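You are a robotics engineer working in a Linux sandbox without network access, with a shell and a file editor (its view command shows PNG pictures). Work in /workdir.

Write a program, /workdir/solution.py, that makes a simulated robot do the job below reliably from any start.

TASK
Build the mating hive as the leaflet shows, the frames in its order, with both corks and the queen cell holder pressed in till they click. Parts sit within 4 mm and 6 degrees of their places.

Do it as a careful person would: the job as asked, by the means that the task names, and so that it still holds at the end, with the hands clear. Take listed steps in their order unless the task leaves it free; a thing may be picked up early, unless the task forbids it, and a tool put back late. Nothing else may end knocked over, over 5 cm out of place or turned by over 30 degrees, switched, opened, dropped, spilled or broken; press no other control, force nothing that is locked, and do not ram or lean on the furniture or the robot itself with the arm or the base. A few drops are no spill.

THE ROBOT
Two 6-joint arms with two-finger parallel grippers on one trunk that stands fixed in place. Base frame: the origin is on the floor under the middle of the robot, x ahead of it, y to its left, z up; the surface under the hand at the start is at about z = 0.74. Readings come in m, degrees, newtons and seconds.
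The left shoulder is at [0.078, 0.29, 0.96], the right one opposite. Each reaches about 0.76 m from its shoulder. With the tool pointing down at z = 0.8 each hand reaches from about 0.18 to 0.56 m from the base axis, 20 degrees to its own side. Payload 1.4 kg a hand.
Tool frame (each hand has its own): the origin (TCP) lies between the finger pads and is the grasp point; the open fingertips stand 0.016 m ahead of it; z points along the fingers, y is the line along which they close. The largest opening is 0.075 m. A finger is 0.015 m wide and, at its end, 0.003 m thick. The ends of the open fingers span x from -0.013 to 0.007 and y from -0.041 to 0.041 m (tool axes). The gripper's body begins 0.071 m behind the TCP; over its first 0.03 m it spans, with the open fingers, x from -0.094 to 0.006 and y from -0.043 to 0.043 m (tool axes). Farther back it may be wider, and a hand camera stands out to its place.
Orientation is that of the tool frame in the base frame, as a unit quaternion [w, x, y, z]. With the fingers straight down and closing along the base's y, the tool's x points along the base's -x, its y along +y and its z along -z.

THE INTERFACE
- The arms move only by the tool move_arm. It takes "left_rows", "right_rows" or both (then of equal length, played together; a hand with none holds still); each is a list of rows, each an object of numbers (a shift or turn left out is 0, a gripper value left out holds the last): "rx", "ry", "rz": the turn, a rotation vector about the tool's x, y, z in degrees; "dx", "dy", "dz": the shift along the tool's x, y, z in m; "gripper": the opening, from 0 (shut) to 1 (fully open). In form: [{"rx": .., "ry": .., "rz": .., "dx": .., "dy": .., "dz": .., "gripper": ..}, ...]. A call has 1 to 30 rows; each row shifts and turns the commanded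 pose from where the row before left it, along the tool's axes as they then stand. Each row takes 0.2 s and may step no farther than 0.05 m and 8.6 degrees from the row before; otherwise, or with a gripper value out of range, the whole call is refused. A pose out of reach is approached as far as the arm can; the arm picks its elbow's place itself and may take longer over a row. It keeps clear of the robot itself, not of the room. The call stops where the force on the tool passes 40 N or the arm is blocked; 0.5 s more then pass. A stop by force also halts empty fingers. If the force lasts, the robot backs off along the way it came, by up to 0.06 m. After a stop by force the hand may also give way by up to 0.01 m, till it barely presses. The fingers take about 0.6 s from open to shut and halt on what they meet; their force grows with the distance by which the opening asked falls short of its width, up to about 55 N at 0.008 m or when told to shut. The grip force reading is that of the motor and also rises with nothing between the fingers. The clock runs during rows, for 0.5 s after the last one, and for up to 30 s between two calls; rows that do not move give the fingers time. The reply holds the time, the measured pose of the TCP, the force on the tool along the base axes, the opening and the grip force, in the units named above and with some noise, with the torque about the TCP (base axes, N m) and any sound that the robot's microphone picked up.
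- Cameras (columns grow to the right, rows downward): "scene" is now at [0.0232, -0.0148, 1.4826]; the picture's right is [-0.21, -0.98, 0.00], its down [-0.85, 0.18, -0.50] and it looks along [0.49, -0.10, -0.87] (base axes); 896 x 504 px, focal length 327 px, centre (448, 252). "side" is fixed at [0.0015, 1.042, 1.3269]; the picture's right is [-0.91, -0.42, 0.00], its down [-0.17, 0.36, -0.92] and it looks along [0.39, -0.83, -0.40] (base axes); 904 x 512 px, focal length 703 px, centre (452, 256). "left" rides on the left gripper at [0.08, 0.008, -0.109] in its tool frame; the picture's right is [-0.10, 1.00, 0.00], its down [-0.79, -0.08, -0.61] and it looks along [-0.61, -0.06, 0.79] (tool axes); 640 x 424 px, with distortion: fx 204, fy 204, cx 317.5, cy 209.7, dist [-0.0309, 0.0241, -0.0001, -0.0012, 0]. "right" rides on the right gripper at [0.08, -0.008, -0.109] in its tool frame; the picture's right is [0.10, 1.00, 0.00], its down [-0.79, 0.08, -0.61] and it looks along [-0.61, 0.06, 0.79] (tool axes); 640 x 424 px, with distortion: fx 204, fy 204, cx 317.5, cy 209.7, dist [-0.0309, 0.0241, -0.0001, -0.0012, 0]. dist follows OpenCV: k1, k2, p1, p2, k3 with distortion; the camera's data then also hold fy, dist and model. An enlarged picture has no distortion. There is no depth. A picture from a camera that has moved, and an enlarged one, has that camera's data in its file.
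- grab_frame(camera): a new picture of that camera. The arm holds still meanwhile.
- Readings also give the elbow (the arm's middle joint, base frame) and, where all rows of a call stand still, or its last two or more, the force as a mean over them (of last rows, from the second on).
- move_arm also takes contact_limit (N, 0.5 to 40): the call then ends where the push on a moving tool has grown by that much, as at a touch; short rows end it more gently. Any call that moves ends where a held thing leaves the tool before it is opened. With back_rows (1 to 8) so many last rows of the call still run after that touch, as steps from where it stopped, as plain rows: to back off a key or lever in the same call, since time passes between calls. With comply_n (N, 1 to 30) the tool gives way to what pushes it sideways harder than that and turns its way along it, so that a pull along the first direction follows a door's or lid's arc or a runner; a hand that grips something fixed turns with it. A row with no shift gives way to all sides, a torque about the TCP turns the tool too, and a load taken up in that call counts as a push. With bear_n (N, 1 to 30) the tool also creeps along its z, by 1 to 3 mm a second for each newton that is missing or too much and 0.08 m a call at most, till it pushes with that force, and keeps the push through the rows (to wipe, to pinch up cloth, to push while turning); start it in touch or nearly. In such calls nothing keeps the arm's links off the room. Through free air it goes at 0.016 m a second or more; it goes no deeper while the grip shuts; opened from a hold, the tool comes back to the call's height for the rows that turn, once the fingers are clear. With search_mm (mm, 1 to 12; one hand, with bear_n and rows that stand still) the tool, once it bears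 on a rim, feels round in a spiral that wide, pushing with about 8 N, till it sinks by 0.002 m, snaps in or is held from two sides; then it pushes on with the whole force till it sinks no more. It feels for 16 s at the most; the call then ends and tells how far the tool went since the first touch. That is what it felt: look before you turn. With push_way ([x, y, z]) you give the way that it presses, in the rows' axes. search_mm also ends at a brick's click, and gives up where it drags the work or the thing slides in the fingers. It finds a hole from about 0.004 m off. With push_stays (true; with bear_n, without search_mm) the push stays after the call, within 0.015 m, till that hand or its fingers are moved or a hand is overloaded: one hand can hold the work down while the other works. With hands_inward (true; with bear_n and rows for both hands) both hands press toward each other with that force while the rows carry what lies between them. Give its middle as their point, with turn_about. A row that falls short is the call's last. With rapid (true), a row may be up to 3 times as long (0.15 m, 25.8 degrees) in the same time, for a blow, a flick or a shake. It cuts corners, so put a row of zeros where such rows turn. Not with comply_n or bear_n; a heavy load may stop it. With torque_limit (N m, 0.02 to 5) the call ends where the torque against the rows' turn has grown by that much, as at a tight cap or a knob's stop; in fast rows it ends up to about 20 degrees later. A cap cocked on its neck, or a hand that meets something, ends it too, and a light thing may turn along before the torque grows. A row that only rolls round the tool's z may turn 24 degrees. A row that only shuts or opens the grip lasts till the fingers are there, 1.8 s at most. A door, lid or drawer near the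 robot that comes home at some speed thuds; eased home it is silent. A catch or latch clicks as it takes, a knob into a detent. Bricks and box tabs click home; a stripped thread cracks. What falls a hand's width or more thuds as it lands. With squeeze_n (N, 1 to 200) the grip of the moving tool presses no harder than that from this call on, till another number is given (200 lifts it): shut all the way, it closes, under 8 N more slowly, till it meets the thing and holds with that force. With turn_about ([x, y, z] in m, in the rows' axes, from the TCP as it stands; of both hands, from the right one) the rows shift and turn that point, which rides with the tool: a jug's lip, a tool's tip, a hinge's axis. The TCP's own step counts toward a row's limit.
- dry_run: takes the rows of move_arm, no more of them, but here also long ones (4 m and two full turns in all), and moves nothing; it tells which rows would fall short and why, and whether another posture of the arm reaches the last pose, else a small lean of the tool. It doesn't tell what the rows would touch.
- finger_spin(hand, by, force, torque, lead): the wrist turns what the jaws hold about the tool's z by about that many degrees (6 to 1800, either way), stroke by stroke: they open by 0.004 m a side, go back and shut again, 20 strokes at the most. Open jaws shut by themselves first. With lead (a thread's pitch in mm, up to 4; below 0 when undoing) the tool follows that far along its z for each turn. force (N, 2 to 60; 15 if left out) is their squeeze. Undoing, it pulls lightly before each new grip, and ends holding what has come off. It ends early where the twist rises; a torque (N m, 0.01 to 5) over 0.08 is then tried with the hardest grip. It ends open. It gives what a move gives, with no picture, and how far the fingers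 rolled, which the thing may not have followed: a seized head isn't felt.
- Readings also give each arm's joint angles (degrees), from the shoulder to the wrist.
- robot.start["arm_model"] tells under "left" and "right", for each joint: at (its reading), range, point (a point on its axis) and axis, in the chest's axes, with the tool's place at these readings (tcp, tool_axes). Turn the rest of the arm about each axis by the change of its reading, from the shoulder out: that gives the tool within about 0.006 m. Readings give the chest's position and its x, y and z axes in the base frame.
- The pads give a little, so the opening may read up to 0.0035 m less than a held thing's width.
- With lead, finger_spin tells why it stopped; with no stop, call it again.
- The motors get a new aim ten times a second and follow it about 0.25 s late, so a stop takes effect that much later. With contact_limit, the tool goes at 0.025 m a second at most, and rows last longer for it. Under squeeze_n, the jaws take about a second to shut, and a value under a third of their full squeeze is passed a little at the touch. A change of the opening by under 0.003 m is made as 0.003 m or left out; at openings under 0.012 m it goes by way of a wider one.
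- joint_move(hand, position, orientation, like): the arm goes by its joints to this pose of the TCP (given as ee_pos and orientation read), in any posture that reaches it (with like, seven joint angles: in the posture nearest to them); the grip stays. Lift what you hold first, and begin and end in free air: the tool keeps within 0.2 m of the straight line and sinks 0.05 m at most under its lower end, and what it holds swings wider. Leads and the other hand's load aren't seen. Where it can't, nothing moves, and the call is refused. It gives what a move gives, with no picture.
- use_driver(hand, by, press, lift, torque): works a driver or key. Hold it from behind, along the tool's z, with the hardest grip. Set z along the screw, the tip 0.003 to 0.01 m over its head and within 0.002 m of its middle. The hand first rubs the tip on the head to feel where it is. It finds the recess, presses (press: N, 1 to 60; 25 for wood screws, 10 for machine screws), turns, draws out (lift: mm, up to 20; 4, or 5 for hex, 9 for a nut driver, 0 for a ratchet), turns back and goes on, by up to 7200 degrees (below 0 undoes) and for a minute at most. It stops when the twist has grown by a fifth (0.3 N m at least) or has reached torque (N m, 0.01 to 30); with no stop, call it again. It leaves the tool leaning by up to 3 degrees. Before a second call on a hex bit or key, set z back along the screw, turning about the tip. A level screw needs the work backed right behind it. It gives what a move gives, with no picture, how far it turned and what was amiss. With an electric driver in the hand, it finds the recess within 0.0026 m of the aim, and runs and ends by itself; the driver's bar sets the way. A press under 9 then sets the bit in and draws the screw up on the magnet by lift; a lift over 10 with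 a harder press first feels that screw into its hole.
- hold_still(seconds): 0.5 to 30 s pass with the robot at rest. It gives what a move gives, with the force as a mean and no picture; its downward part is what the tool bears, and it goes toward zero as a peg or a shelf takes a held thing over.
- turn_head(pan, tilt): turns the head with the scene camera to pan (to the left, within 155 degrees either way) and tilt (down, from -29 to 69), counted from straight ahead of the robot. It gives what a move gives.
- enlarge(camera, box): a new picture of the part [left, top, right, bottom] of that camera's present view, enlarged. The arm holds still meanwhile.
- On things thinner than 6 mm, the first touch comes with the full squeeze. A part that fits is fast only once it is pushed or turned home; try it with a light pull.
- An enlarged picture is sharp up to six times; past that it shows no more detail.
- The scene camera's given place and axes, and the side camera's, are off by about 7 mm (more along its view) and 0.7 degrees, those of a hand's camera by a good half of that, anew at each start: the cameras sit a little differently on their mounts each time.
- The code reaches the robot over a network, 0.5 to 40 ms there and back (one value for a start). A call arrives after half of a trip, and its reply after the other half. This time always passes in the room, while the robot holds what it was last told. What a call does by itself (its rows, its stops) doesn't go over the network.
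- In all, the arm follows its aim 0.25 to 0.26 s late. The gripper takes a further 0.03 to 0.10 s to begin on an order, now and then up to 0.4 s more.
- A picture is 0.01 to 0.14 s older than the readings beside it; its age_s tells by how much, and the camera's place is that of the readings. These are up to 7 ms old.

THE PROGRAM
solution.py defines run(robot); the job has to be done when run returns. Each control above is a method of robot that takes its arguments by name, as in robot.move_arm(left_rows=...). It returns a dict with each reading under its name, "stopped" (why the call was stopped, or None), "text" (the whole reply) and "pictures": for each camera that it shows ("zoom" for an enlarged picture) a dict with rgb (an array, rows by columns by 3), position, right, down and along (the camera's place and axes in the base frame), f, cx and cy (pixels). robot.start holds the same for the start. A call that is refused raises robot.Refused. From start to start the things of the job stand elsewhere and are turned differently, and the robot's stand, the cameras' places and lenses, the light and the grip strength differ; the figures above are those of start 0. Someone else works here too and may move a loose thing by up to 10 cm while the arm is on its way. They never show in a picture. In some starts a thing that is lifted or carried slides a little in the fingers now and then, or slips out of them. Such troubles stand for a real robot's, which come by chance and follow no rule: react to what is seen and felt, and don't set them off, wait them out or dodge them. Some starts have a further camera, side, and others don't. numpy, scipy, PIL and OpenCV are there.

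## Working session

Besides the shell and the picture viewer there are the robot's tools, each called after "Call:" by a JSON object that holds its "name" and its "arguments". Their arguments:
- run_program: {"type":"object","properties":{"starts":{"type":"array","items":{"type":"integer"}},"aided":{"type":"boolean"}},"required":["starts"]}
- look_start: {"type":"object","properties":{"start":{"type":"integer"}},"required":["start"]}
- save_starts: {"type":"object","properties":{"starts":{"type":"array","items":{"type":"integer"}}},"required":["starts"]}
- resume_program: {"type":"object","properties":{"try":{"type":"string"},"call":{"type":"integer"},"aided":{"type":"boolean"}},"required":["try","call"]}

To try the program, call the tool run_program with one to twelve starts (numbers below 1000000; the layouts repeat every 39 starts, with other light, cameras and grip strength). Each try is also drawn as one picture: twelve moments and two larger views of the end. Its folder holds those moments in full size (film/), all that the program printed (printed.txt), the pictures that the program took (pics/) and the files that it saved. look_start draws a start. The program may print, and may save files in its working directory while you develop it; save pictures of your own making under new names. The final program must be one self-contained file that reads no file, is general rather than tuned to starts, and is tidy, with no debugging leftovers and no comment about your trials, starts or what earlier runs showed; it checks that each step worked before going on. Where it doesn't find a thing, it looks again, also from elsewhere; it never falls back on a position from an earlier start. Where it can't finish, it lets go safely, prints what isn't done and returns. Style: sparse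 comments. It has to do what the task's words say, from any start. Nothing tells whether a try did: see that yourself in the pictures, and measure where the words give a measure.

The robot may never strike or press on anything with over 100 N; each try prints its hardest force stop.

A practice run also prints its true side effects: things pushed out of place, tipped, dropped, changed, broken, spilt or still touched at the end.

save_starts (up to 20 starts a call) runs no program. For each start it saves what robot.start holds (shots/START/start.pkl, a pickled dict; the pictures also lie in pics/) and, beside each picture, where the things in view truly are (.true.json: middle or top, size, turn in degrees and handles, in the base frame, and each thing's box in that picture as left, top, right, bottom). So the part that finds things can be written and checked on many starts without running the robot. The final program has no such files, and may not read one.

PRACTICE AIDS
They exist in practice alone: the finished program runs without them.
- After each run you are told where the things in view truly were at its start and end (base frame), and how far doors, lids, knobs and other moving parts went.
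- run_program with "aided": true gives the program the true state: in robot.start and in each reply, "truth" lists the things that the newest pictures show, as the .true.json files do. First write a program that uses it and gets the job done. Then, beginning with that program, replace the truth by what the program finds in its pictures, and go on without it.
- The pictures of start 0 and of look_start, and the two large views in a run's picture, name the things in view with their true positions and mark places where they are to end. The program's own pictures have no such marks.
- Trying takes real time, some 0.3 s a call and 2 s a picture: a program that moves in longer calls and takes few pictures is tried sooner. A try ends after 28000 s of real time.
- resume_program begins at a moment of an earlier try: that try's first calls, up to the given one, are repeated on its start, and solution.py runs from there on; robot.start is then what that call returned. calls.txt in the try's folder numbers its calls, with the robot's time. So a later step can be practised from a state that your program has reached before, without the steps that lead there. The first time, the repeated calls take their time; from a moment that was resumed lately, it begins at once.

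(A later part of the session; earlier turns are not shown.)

```bash
cd /workdir && ls && wc -l src/*.py && cat src/a_kin.py src/b_solid.py
```

```text
b0.pkl
b1.pkl
bp.py
dev.py
dev2.py
dims.py
kv.pkl
mont.py
pics
runs
shots
solution.py
src
start0
t_b2.py
t_bundle.py
t_col.py
t_col2.py
t_dim.py
t_find.py
t_grip.py
t_hole.py
t_kin.py
t_mos.py
t_odds.py
t_plat.py
t_world.py
v
w0.pkl
worlds.pkl
x1.py
x2.py
x3.py
x4.py
x_common.py
  146 src/a_kin.py
  117 src/b_solid.py
  114 src/c_shapes.py
  255 src/d_see.py
  175 src/e_find.py
  127 src/f_world.py
  934 total
"""Builds the mating hive: finds the parts by fitting their shapes to the pictures and sets them in by sight and feel."""
import itertools

import cv2
import numpy as np
from scipy import ndimage
from scipy.spatial import ConvexHull
from scipy.spatial.transform import Rotation

MM = 1e-3
X, Y, Z = np.eye(3)
HANDS = ('left', 'right')
OTHER = {'left': 'right', 'right': 'left'}
SIDE = {'left': 1.0, 'right': -1.0}


# ---------------------------------------------------------------- poses

def unit(v):
    v = np.asarray(v, float)
    return v / max(np.linalg.norm(v), 1e-12)


def rot(vec):
    return cv2.Rodrigues(np.asarray(vec, float).reshape(3, 1))[0]


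def rotvec(R):
    return Rotation.from_matrix(R[:3, :3]).as_rotvec()


def pose(p=(0, 0, 0), R=None):
    T = np.eye(4)
    T[:3, 3] = p
    if R is not None:
        T[:3, :3] = R[:3, :3]
    return T


def at(x=0.0, y=0.0, z=0.0):
    """A shift given in millimetres."""
    return pose((x * MM, y * MM, z * MM))


def turn(axis, degrees):
    return pose(R=rot(unit(axis) * np.radians(degrees)))


def inv(T):
    return pose(-T[:3, :3].T @ T[:3, 3], T[:3, :3].T)


def carry(T, pts):
    return np.asarray(pts) @ T[:3, :3].T + T[:3, 3]


def shifted(T, d):
    return pose(T[:3, 3] + d, T)


def yaw_of(T):
    return np.degrees(np.arctan2(T[1, 0], T[0, 0]))


def gap(A, B):
    """Distance (m) and angle (degrees) between two poses."""
    c = (np.sum(A[:3, :3] * B[:3, :3]) - 1) / 2
    return np.linalg.norm(A[:3, 3] - B[:3, 3]), np.degrees(np.arccos(np.clip(c, -1, 1)))


def blend(A, B, s):
    return pose(A[:3, 3] * (1 - s) + B[:3, 3] * s, A[:3, :3] @ rot(s * rotvec(inv(A) @ B)))


def tool_pose(p, z, y):
    z = unit(z)
    y = unit(y - z * np.dot(y, z))
    return pose(p, np.column_stack([np.cross(y, z), y, z]))


# ---------------------------------------------------------------- arms

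UPPER, FORE, BEND, LINK = 0.264, 0.25224, np.radians(13.76), 0.074
WRIST = np.array([0.044, 0.0, 0.1663])
SHOULDER_Z = 0.96
Q_LOW = np.array([-148.0, -88, 2, -88, 2, -118])
Q_HIGH = np.array([173.0, 118, 175, 88, 178, 118])


def arm_base(hand):
    return np.array([0.06, 0.3 * SIDE[hand], SHOULDER_Z])


def arm_chain(hand, q):
    """Tool poses and the joints' points and axes for joint angles q (n by 6, degrees)."""
    a = np.radians(np.atleast_2d(q))
    m = SIDE[hand]
    az = -m * a[:, 0]
    e = np.stack([np.cos(az), np.sin(az), 0 * az], 1)
    s = np.stack([-np.sin(az), np.cos(az), 0 * az], 1)

    def lean(t):
        return e * np.sin(t)[:, None] + Z * np.cos(t)[:, None]

    shoulder = arm_base(hand) + 0.02 * e
    elbow = shoulder + UPPER * lean(a[:, 1])
    pitch = elbow + FORE * lean(a[:, 1] + a[:, 2] - BEND)
    link = lean(a[:, 1] + a[:, 2] + a[:, 3])
    wrist = pitch + LINK * link
    swing = (m * (a[:, 4] - np.pi / 2))[:, None]
    z = link * np.cos(swing) + s * np.sin(swing)
    y0 = s * np.cos(swing) - link * np.sin(swing)
    x0 = np.cross(y0, z)
    roll = (-m * a[:, 5])[:, None]
    x = x0 * np.cos(roll) + y0 * np.sin(roll)
    T = np.tile(np.eye(4), (len(a), 1, 1))
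    T[:, :3, 0], T[:, :3, 1], T[:, :3, 2] = x, np.cross(z, x), z
    T[:, :3, 3] = wrist + T[:, :3, :3] @ WRIST
    points = np.stack([arm_base(hand) + 0 * e, shoulder, elbow, pitch, wrist, wrist], 1)
    axes = np.stack([-m * Z + 0 * e, s, s, s, -m * x0, -m * z], 1)
    return T, points, axes


def arm_solve(hand, T):
    """Joint angles for tool poses T (n by 4 by 4), and the room left to the limits in degrees (below 0: out of reach)."""
    T = np.asarray(T).reshape(-1, 4, 4)
    m = SIDE[hand]
    w = T[:, :3, 3] - T[:, :3, :3] @ WRIST - arm_base(hand)
    az = np.arctan2(w[:, 1], w[:, 0])
    e = np.stack([np.cos(az), np.sin(az), 0 * az], 1)
    s = np.stack([-np.sin(az), np.cos(az), 0 * az], 1)
    z = T[:, :3, 2]
    swing = np.arcsin(np.clip(np.sum(z * s, 1), -1, 1))
    total = np.arctan2(np.sum(z * e, 1), z[:, 2]) % (2 * np.pi)
    link = e * np.sin(total)[:, None] + Z * np.cos(total)[:, None]
    r = np.hypot(w[:, 0], w[:, 1]) - 0.02 - LINK * np.sin(total)
    h = w[:, 2] - LINK * np.cos(total)
    span = np.hypot(r, h)
    bend = np.arccos(np.clip((span ** 2 - UPPER ** 2 - FORE ** 2) / (2 * UPPER * FORE), -1, 1))
    q2 = np.arctan2(r, h) - np.arctan2(FORE * np.sin(bend), UPPER + FORE * np.cos(bend))
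    y0 = s * np.cos(swing)[:, None] - link * np.sin(swing)[:, None]
    x = T[:, :3, 0]
    roll = np.arctan2(np.sum(x * y0, 1), np.sum(x * np.cross(y0, z), 1))
    q = np.degrees(np.stack([-m * az, q2, bend + BEND, total - q2 - bend - BEND, m * swing + np.pi / 2, -m * roll], 1))
    room = np.minimum(q - Q_LOW, Q_HIGH - q).min(1)
    return q, np.minimum(room, (UPPER + FORE - span) * 1000)


# ---------------------------------------------------------------- shapes (millimetres)

# Brightness, red and yellow of each paint against the table top: facing up, and facing sideways.
PAINT = {
    'table': (0, 0, 0, 0, 0, 0), 'oak': (.19, .07, .18, -.46, .21, .29), 'pine': (.36, -.07, .06, -.25, .06, .17),
    'white': (.58, -.18, -.18, .1, -.11, -.04), 'paper': (.45, -.15, -.14, .15, -.13, -.08),
    'yellow': (.38, -.1, .3, -.12, .08, .63), 'green': (.16, -.53, -.12, -.42, -.48, .02),
    'red': (.19, .42, .13, -.26, .53, .22), 'scarlet': (.15, .52, .15, -.3, .85, .38),
    'blue': (.25, -.51, -.55, -.45, -.45, -.56), 'slate': (.03, -.3, -.3, -.5, -.23, -.24),
    'ridge': (.01, .23, .16, -.66, .28, .17), 'steel': (.22, -.16, -.13, 0, .01, .13), 'cork': (.3, 0, .15, -.4, .14, .23),
    'knob': (.06, .11, .2, -.5, .21, .29), 'orange': (.28, .12, .36, -.25, .42, .52), 'cell': (.36, -.05, .22, 0, .06, .3),
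    'wax': (0, .05, .34, -.45, .02, .21), 'comb': (-.35, .25, .14, -.78, .04, .03), 'hole': (-.43, .03, .08, -.43, .03, .08),
    'black': (-.6, -.19, -.2, -.7, -.17, -.18), 'any': (.3, 0, 0, -.2, 0, 0),
}
PAINTS = list(PAINT)
TONES = np.array(list(PAINT.values())).reshape(-1, 2, 3)


class Solid:
    """A convex piece: its corners, face planes and edges."""

    def __init__(self, corners, paint, smooth=False):
        self.corners = np.asarray(corners, float) * MM
        self.paint = PAINTS.index(paint)
        hull = ConvexHull(self.corners)
        planes, face = [], []
        for eq in hull.equations:
            same = [i for i, p in enumerate(planes) if p[:3] @ eq[:3] > 0.9999]
            face.append(same[0] if same else len(planes))
            if not same:
                planes.append(eq)
        self.planes = np.array(planes)
        self.edges = []
        for i, (tri, near) in enumerate(zip(hull.simplices, hull.neighbors)):
            for k in range(3):
                if near[k] > i and face[near[k]] != face[i]:
                    n1, n2 = self.planes[face[i], :3], self.planes[face[near[k]], :3]
                    self.edges.append((tri[k - 1], tri[k - 2], n1, n2, smooth and n1 @ n2 > 0.9))

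    def depth(self, pts):
        """Signed distance of points from the nearest face (below 0: inside)."""
        return (pts @ self.planes[:, :3].T + self.planes[:, 3]).max(-1)


def block(xs, ys, zs, paint):
    xs, ys = [(-v / 2, v / 2) if np.isscalar(v) else v for v in (xs, ys)]
    return Solid(list(itertools.product(xs, ys, zs)), paint)


def slab(outline, ys, paint):
    """An outline in x and z, drawn out along y."""
    ys = (-ys / 2, ys / 2) if np.isscalar(ys) else ys
    return Solid([(x, y, z) for x, z in outline for y in ys], paint)


def beam(outline, xs, paint):
    """An outline in y and z, drawn out along x."""
    return Solid([(x, y, z) for y, z in outline for x in xs], paint)


def peg(x, y, rings, paint):
    """A turned piece given by (diameter, z) rings."""
    t = np.arange(24) * np.pi / 12
    return Solid([(x + d / 2 * np.cos(a), y + d / 2 * np.sin(a), z) for d, z in rings for a in t], paint, True)


def bore(x, z, across, thick):
    """A hole through a plate that stands along x and z."""
    t = np.arange(12) * np.pi / 6
    return slab(np.c_[x + across / 2 * np.cos(t), z + across / 2 * np.sin(t)], thick + 0.1, 'hole')


class Shape:
    """Convex pieces, with points along the edges that a picture can show."""

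    def __init__(self, solids, marks=()):
        self.solids = list(solids) + list(marks)
        self.hard = list(solids)
        self.corners = np.vstack([s.corners for s in self.solids])
        self.first = np.cumsum([0] + [len(s.corners) for s in self.solids])
        ends, share, facts = [], [], []
        for s, first in zip(self.solids, self.first):
            for a, b, n1, n2, smooth in s.edges:
                n = int(np.linalg.norm(s.corners[a] - s.corners[b]) / MM + 0.7)
                for k in range(n):
                    ends.append((first + a, first + b))
                    share.append((k + 0.5) / n)
                    facts.append((*n1, *n2, smooth))
        ends, share, facts = np.array(ends), np.array(share)[:, None], np.array(facts)
        a, b = self.corners[ends[:, 0]], self.corners[ends[:, 1]]
        pts, n1, n2 = a + share * (b - a), facts[:, :3], facts[:, 3:6]
        buried = np.zeros((3, len(pts)), bool)
        for k, d in enumerate((n1 + n2, n1 - n2, n2 - n1)):
            for s in self.solids:
                buried[k] |= s.depth(pts + 0.1 * MM * d) < -1e-7
        keep = ~buried[0] & (np.abs(np.sum(n1 * n2, 1)) > 0.1) | ~buried.all(0)
        self.ends, self.share = ends[keep], share[keep]
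        self.pts, self.n1, self.n2, self.smooth = pts[keep], n1[keep], n2[keep], facts[keep, 6] > 0
        self.dirs = ((b - a) / np.linalg.norm(b - a, axis=1)[:, None])[keep]
        self.rank = (np.arange(len(self.pts)) * 0.6180339887) % 1
        self.low, self.high = self.corners.min(0), self.corners.max(0)
        self.centre = (self.low + self.high) / 2
        self.radius = np.linalg.norm(self.high - self.low) / 2


class Thing:
    """A shape at a pose; base is the fixture that it sits in, if any."""

    def __init__(self, name, shape, T=None):
        self.name, self.shape, self.T = name, shape, T
        self.base, self.sure = None, True

    @property
    def centre(self):
        return carry(self.T, self.shape.centre)
```

```bash
cd /workdir && cat src/c_shapes.py src/f_world.py
```

```text
BOTH = (1, -1)


def span(s, a, b):
    return s * a, s * b


def hive_shape():
    solids = [block(280, 144, (0, 24), 'oak'), block((140, 168), 100, (8, 24), 'yellow')]
    for sx, sy in itertools.product(BOTH, BOTH):
        for xs, ys in (((115, 136), (48, 68)), ((110, 115), (62.6, 68)), ((110, 115), (42, 51.4)),
                       ((115, 119.4), (42, 48)), ((130.6, 136), (42, 48))):
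            solids.append(block(span(sx, *xs), span(sy, *ys), (24, 128), 'oak'))
    return Shape(solids)


def side_shape():
    solids = [block(228, 10, (0, 80), 'white')]
    for k in range(-4, 5):
        a, b = max(28 * k - 8.4, -114), min(28 * k + 8.4, 114)
        solids.append(slab([(a, 80), (b, 80), (b, 89.3), (b - (k < 4), 92), (a + (k > -4), 92), (a, 89.3)], 10, 'white'))
    return Shape(solids)


def end_shape(paint, half, low, high):
    solids = [block(95, 10, zs, paint) for zs in ((0, low), (high, 92)) if zs[1] > 0]
    for s in BOTH:
        solids += [block(span(s, half, 47.5), 10, (low, high), paint), block(span(s, 18.8, 24), (-9.6, -5), (0, 36), 'steel'),
                   block(span(s, 14, 24), (-12.4, -9.6), (0, 36), 'steel')]
    return Shape(solids)


def slide_shape(paint, holes):
    plate = slab([(s * x, z) for x, z in ((16, 0), (18, 2), (18, 62)) for s in BOTH], 3, paint)
    return Shape([plate, block(13.8, (-18.5, -1.5), (46, 62), paint)], [bore(*hole, 3) for hole in holes])


def frame_shape(paint, body):
    return Shape([block(span(s, 51, 62), 10, (68, 80), paint) for s in BOTH] + body)


def comb_frame(paint, comb, thick):
    return frame_shape(paint, [block(102, 15, (68, 80), paint), block(88, 14.8, (0, 6), 'pine'), block(76, thick, (6, 68), comb)]
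                       + [block(span(s, 38, 44), 14.8, (6, 68), 'pine') for s in BOTH])


def feeder_shape():
    return frame_shape('green', [block(78, 14, (0, 3), 'green')] + [
        b for s in BOTH for b in (block(span(s, 42, 51), 15, (68, 80), 'green'), block(84, span(s, 7, 10), (0, 80), 'green'),
                                  block(span(s, 39, 42), 14, (0, 80), 'green'))])


def rack_shape():
    solids = [block(128, 296, (0, 6.5), 'pine')]
    for s in BOTH:
        solids += [block(span(s, 52, 62), 296, (67, 80), 'pine')]
        solids += [block(span(s, 52, 62), span(t, 133, 148), (6.5, 67), 'pine') for t in BOTH]
        solids += [block(span(s, 52, 62), (36 * k - 9, 36 * k + 9), (80, 84), 'pine') for k in range(-3, 4)]
    return Shape(solids)


def stand_shape():
    solids = [block(244, (-27, 117), (0, 8), 'pine')]
    for s, t in itertools.product(BOTH, BOTH):
        solids += [block((62 * s + 31 * u, 62 * s + 45 * u), span(t, 5.8, 12), (8, 29.5), 'pine') for u in BOTH]
        solids += [block(span(s, 50, 69), (y + 5.8 * t, y + 12 * t), (8, 29.5), 'pine') for y in (50, 98)]
    return Shape(solids)


def tray_shape():
    solids = [block(235, 44, (0, 8), 'pine'), block((-117.5, -67.5), 44, (8, 28), 'pine')]
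    solids += [block((x - 16, x + 16), span(s, 1.8, 9), (8, 32), 'pine') for x in (40.5, 94.5) for s in BOTH]
    return Shape(solids, [peg(-92.5, 0, ((14.2, 27), (14.2, 28.05)), 'hole')])


def crown_shape():
    solids = [block(218, 124, (0, 6), 'pine')]
    for s in BOTH:
        solids += [block(span(s, 109, 130), 82, (0, 6), 'pine'), peg(42 * s, 0, ((13.6, 6), (13.6, 22)), 'knob'),
                   peg(42 * s, 0, ((18, 22), (18, 27)), 'knob')]
    return Shape(solids, [peg(x, 0, ((d, 1), (d, 6.05)), 'hole') for x, d in ((-84, 16), (0, 13.7), (84, 16))])


def roof_shape():
    return Shape([beam([(0, 53), (0, 48), (83 * s, 23), (83 * s, 18)], (-149, 149), 'slate') for s in BOTH]
                 + [block(297, 20, (48, 72), 'ridge'),
                    beam([(-78, 0), (78, 0), (78, 19), (0, 48), (-78, 19)], (-144, 144), 'ridge')])


def cork_shape():
    return Shape([peg(0, 0, ((14, 0), (14, 5.8)), 'cork'), peg(0, 0, ((24, 5.8), (24, 20.8)), 'cork')])


def holder_shape():
    return Shape([peg(0, 0, ((21.6, 0), (21.6, 15.4)), 'orange'), peg(0, 0, ((12, -5.6), (12, 0)), 'orange'),
                  peg(0, 0, ((9.7, -5.6), (8, -18.6), (3, -23)), 'cell')])


def leaflet_shape():
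    return Shape([beam([(0, 4), (1, 3), (146, 267), (145, 268)], (-210, 210), 'paper')])


SHAPES = {
    'hive': hive_shape(), 'rack': rack_shape(), 'stand': stand_shape(), 'tray': tray_shape(), 'leaflet': leaflet_shape(),
    'side wall': side_shape(), 'entrance wall': end_shape('yellow', 13, 0, 8), 'vent wall': end_shape('green', 11, 14, 40),
    'entrance slide': slide_shape('scarlet', [(-6, 5, 7), (6, 5, 7)]), 'feeder': feeder_shape(),
    'vent slide': slide_shape('blue', itertools.product((-7, 0, 7), (18.5, 26.5, 34.5), [3])),
    'honey frame': comb_frame('yellow', 'wax', 18), 'dark frame': comb_frame('red', 'comb', 18),
    'wax frame': comb_frame('white', 'wax', 3),
    'dummy': frame_shape('blue', [block(102, 15, (68, 80), 'blue'), block(88, 8.6, (0, 68), 'blue')]),
    'crown board': crown_shape(), 'cork': cork_shape(), 'holder': holder_shape(), 'roof': roof_shape(),
}


# ---------------------------------------------------------------- the job and the things on the table

FRAME_ORDER = ['feeder', 'honey frame', 'dark frame', 'dark frame', 'dark frame', 'honey frame', 'wax frame', 'dummy']
BAR_PAINT = {'feeder': 'green', 'honey frame': 'yellow', 'dark frame': 'red', 'wax frame': 'white', 'dummy': 'blue'}
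ENTRANCE, VENT, CROWN = at(125, 0, 24) @ turn(Z, 90), at(-125, 0, 24) @ turn(Z, -90), at(0, 0, 116)

# The leaflet's steps: each part and its place in the hive, whose x points to the landing board.
STEPS = ([('side wall', at(0, 57, 24)), ('side wall', at(0, -57, 24)), ('vent wall', VENT), ('entrance wall', ENTRANCE),
          ('vent slide', VENT @ at(0, -7.2, 0)), ('entrance slide', ENTRANCE @ at(0, -7.2, 0))]
         + [(name, at(28 * k - 98, 0, 36) @ turn(Z, 90)) for k, name in enumerate(FRAME_ORDER)]
         + [('crown board', CROWN), ('cork', CROWN @ at(-84, 0, 0.2)), ('cork', CROWN @ at(84, 0, 0.2)),
            ('holder', CROWN @ at(0, 0, 6)), ('roof', at(0, 0, 104))])

RACK_SLOTS = [at(0, 36 * k - 126, 12) for k in range(8)]
STAND_SLOTS = [('side wall', at(0, 50, 8)), ('side wall', at(0, 98, 8)), ('entrance wall', at(62, 0, 8)), ('vent wall', at(-62, 0, 8))]
ANY_FRAME = frame_shape('any', [block(102, 15, (68, 80), 'any'), block(88, 14, (0, 68), 'comb')])
PLATFORM = Thing('platform', Shape([block((-150, 172), 950, (810, 832), 'black')]), np.eye(4))

FLAT = [Y, -Y]
SLIDE_RESTS = [(0, 1, .4), (0, 1, -.1), -Y, X, -X, (.8, .6, .2), (-.8, .6, .2)]
RESTS = {'entrance slide': SLIDE_RESTS, 'vent slide': SLIDE_RESTS, 'holder': [(1, 0, .2), -Z], 'cork': [Z, -Z, X]}


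def rests(name, fallen=False):
    """The ways in which a thing may lie on the table."""
    ups = RESTS.get(name, [Z])
    if fallen and name not in RESTS and name not in ('crown board', 'roof'):
        ups = [Z] + FLAT
    if name == 'cork' and not fallen:
        ups = [Z]
    return [[Thing(name, SHAPES[name], lying(SHAPES[name], up))] for up in ups]


def filled(name, content):
    return [[Thing(name, SHAPES[name], np.eye(4))] + [Thing(n, SHAPES.get(n, ANY_FRAME), T) for n, T in content]]


def upright(T, z=None):
    return pose((T[0, 3], T[1, 3], T[2, 3] if z is None else z), turn(Z, yaw_of(T)))


class World:
    """What is known of the things on the table."""

    def __init__(self):
        self.things = []
        self.level = np.eye(4)

    def __getitem__(self, name):
        return next((t for t in self.things if t.name == name), None)

    def known(self, but=()):
        return [t for t in self.things if t.T is not None and t not in but]

    def family(self, thing):
        base = thing.base or thing
        return [base] + [t for t in self.known() if t.base is base]

    def add(self, things):
        for t in things[1:]:
            t.base = things[0]
        self.things += things

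    def survey(self, view):
        """Finds the big things in a picture of the whole table and levels the camera by them."""
        colours = Colours(view, [PLATFORM])
        facing = lambda x: np.sin(x[:, 2]) < -0.85
        for groups, allowed, least in ((rests('roof'), anywhere, 0.6), (rests('crown board'), anywhere, 0.6), (rests('hive'), anywhere, 0.6),
                                       (filled('stand', STAND_SLOTS), anywhere, 0.65), (rests('leaflet'), facing, 0.3),
                                       (filled('rack', [('', T) for T in RACK_SLOTS]), anywhere, 0.5)):
            if self[groups[0][0].name] is None:
                merit, things = find(colours, groups, self.known() + [PLATFORM], allowed, good=max(least + 0.25, 0.75))
                if merit > least:
                    self.add(self.read_rack(colours, things[0]) if things[0].name == 'rack' else things)
            colours.cover(self.known())
        bases = [t for t in self.known() if t.base is None]
        for base in bases:
            eye = view.T[:3, 3]
            foot = eye + (base.T[:3, 3] - eye) * (TABLE_Z - eye[2]) / (base.T[2, 3] - eye[2])
            self.move(base, pose(foot, upright(base.T)))
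        for wide, slack in ((True, 3), (False, 3), (False, 2)):
            unknowns = [Unknown([view], view.T[:3, 3], leeway((0, 0, 7), (0.5, 0.5, 0)))]
            unknowns += [Unknown(self.family(b), b.centre, leeway((slack, slack, 0), (0, 0, 0.5))) for b in bases]
            fit([view], [t for t in self.known() if t.name != 'leaflet'], [PLATFORM], unknowns, 120, wide)
        self.level = inv(view.told) @ view.T
        for thing in self.known():
            if thing.base is not None:
                fit([view], [thing], self.known([thing]), [Unknown([thing], thing.centre, leeway((2, 1.5, 0), (0, 0, 1), thing.T))], 200)

    def move(self, base, T):
        M = T @ inv(base.T)
        for t in self.family(base):
            t.T = M @ t.T

    @staticmethod
    def read_rack(colours, rack):
        things = [rack]
        for slot in RACK_SLOTS:
            T = rack.T @ slot
            bar = colours.index(carry(T, [(x * MM, 0, 0.08) for x in range(-56, 57, 2)]))
            like = {name: np.percentile(colours.like(PAINTS.index(paint)).ravel()[bar], 85) for name, paint in BAR_PAINT.items()}
            name = max(like, key=like.get)
            if like[name] > 0.3:
                things.append(Thing(name, SHAPES[name], T))
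        return things

    def missing(self):
        names = [name for name, _ in STEPS] + ['tray']
        for t in self.known():
            if t.name in names:
                names.remove(t.name)
        return sorted(names, key=lambda n: ('slide' not in n, n != 'tray', n == 'cork'))

    def search(self, view, hiders=(), fallen=False):
        """Looks in a picture for the loose parts that aren't known yet."""
        hiders = [PLATFORM] + list(hiders)
        colours = Colours(view, self.known() + hiders)
        for name in self.missing():
            lean = 10 if 'slide' in name else 4 if name == 'holder' or fallen else 0.5
            merit, things = find(colours, rests(name, fallen), self.known() + hiders, lean=lean)
            if merit > 0.45:
                things[0].sure = merit > 0.72
                things[0].merit = merit
                self.add(things)
                colours.cover(things)
```

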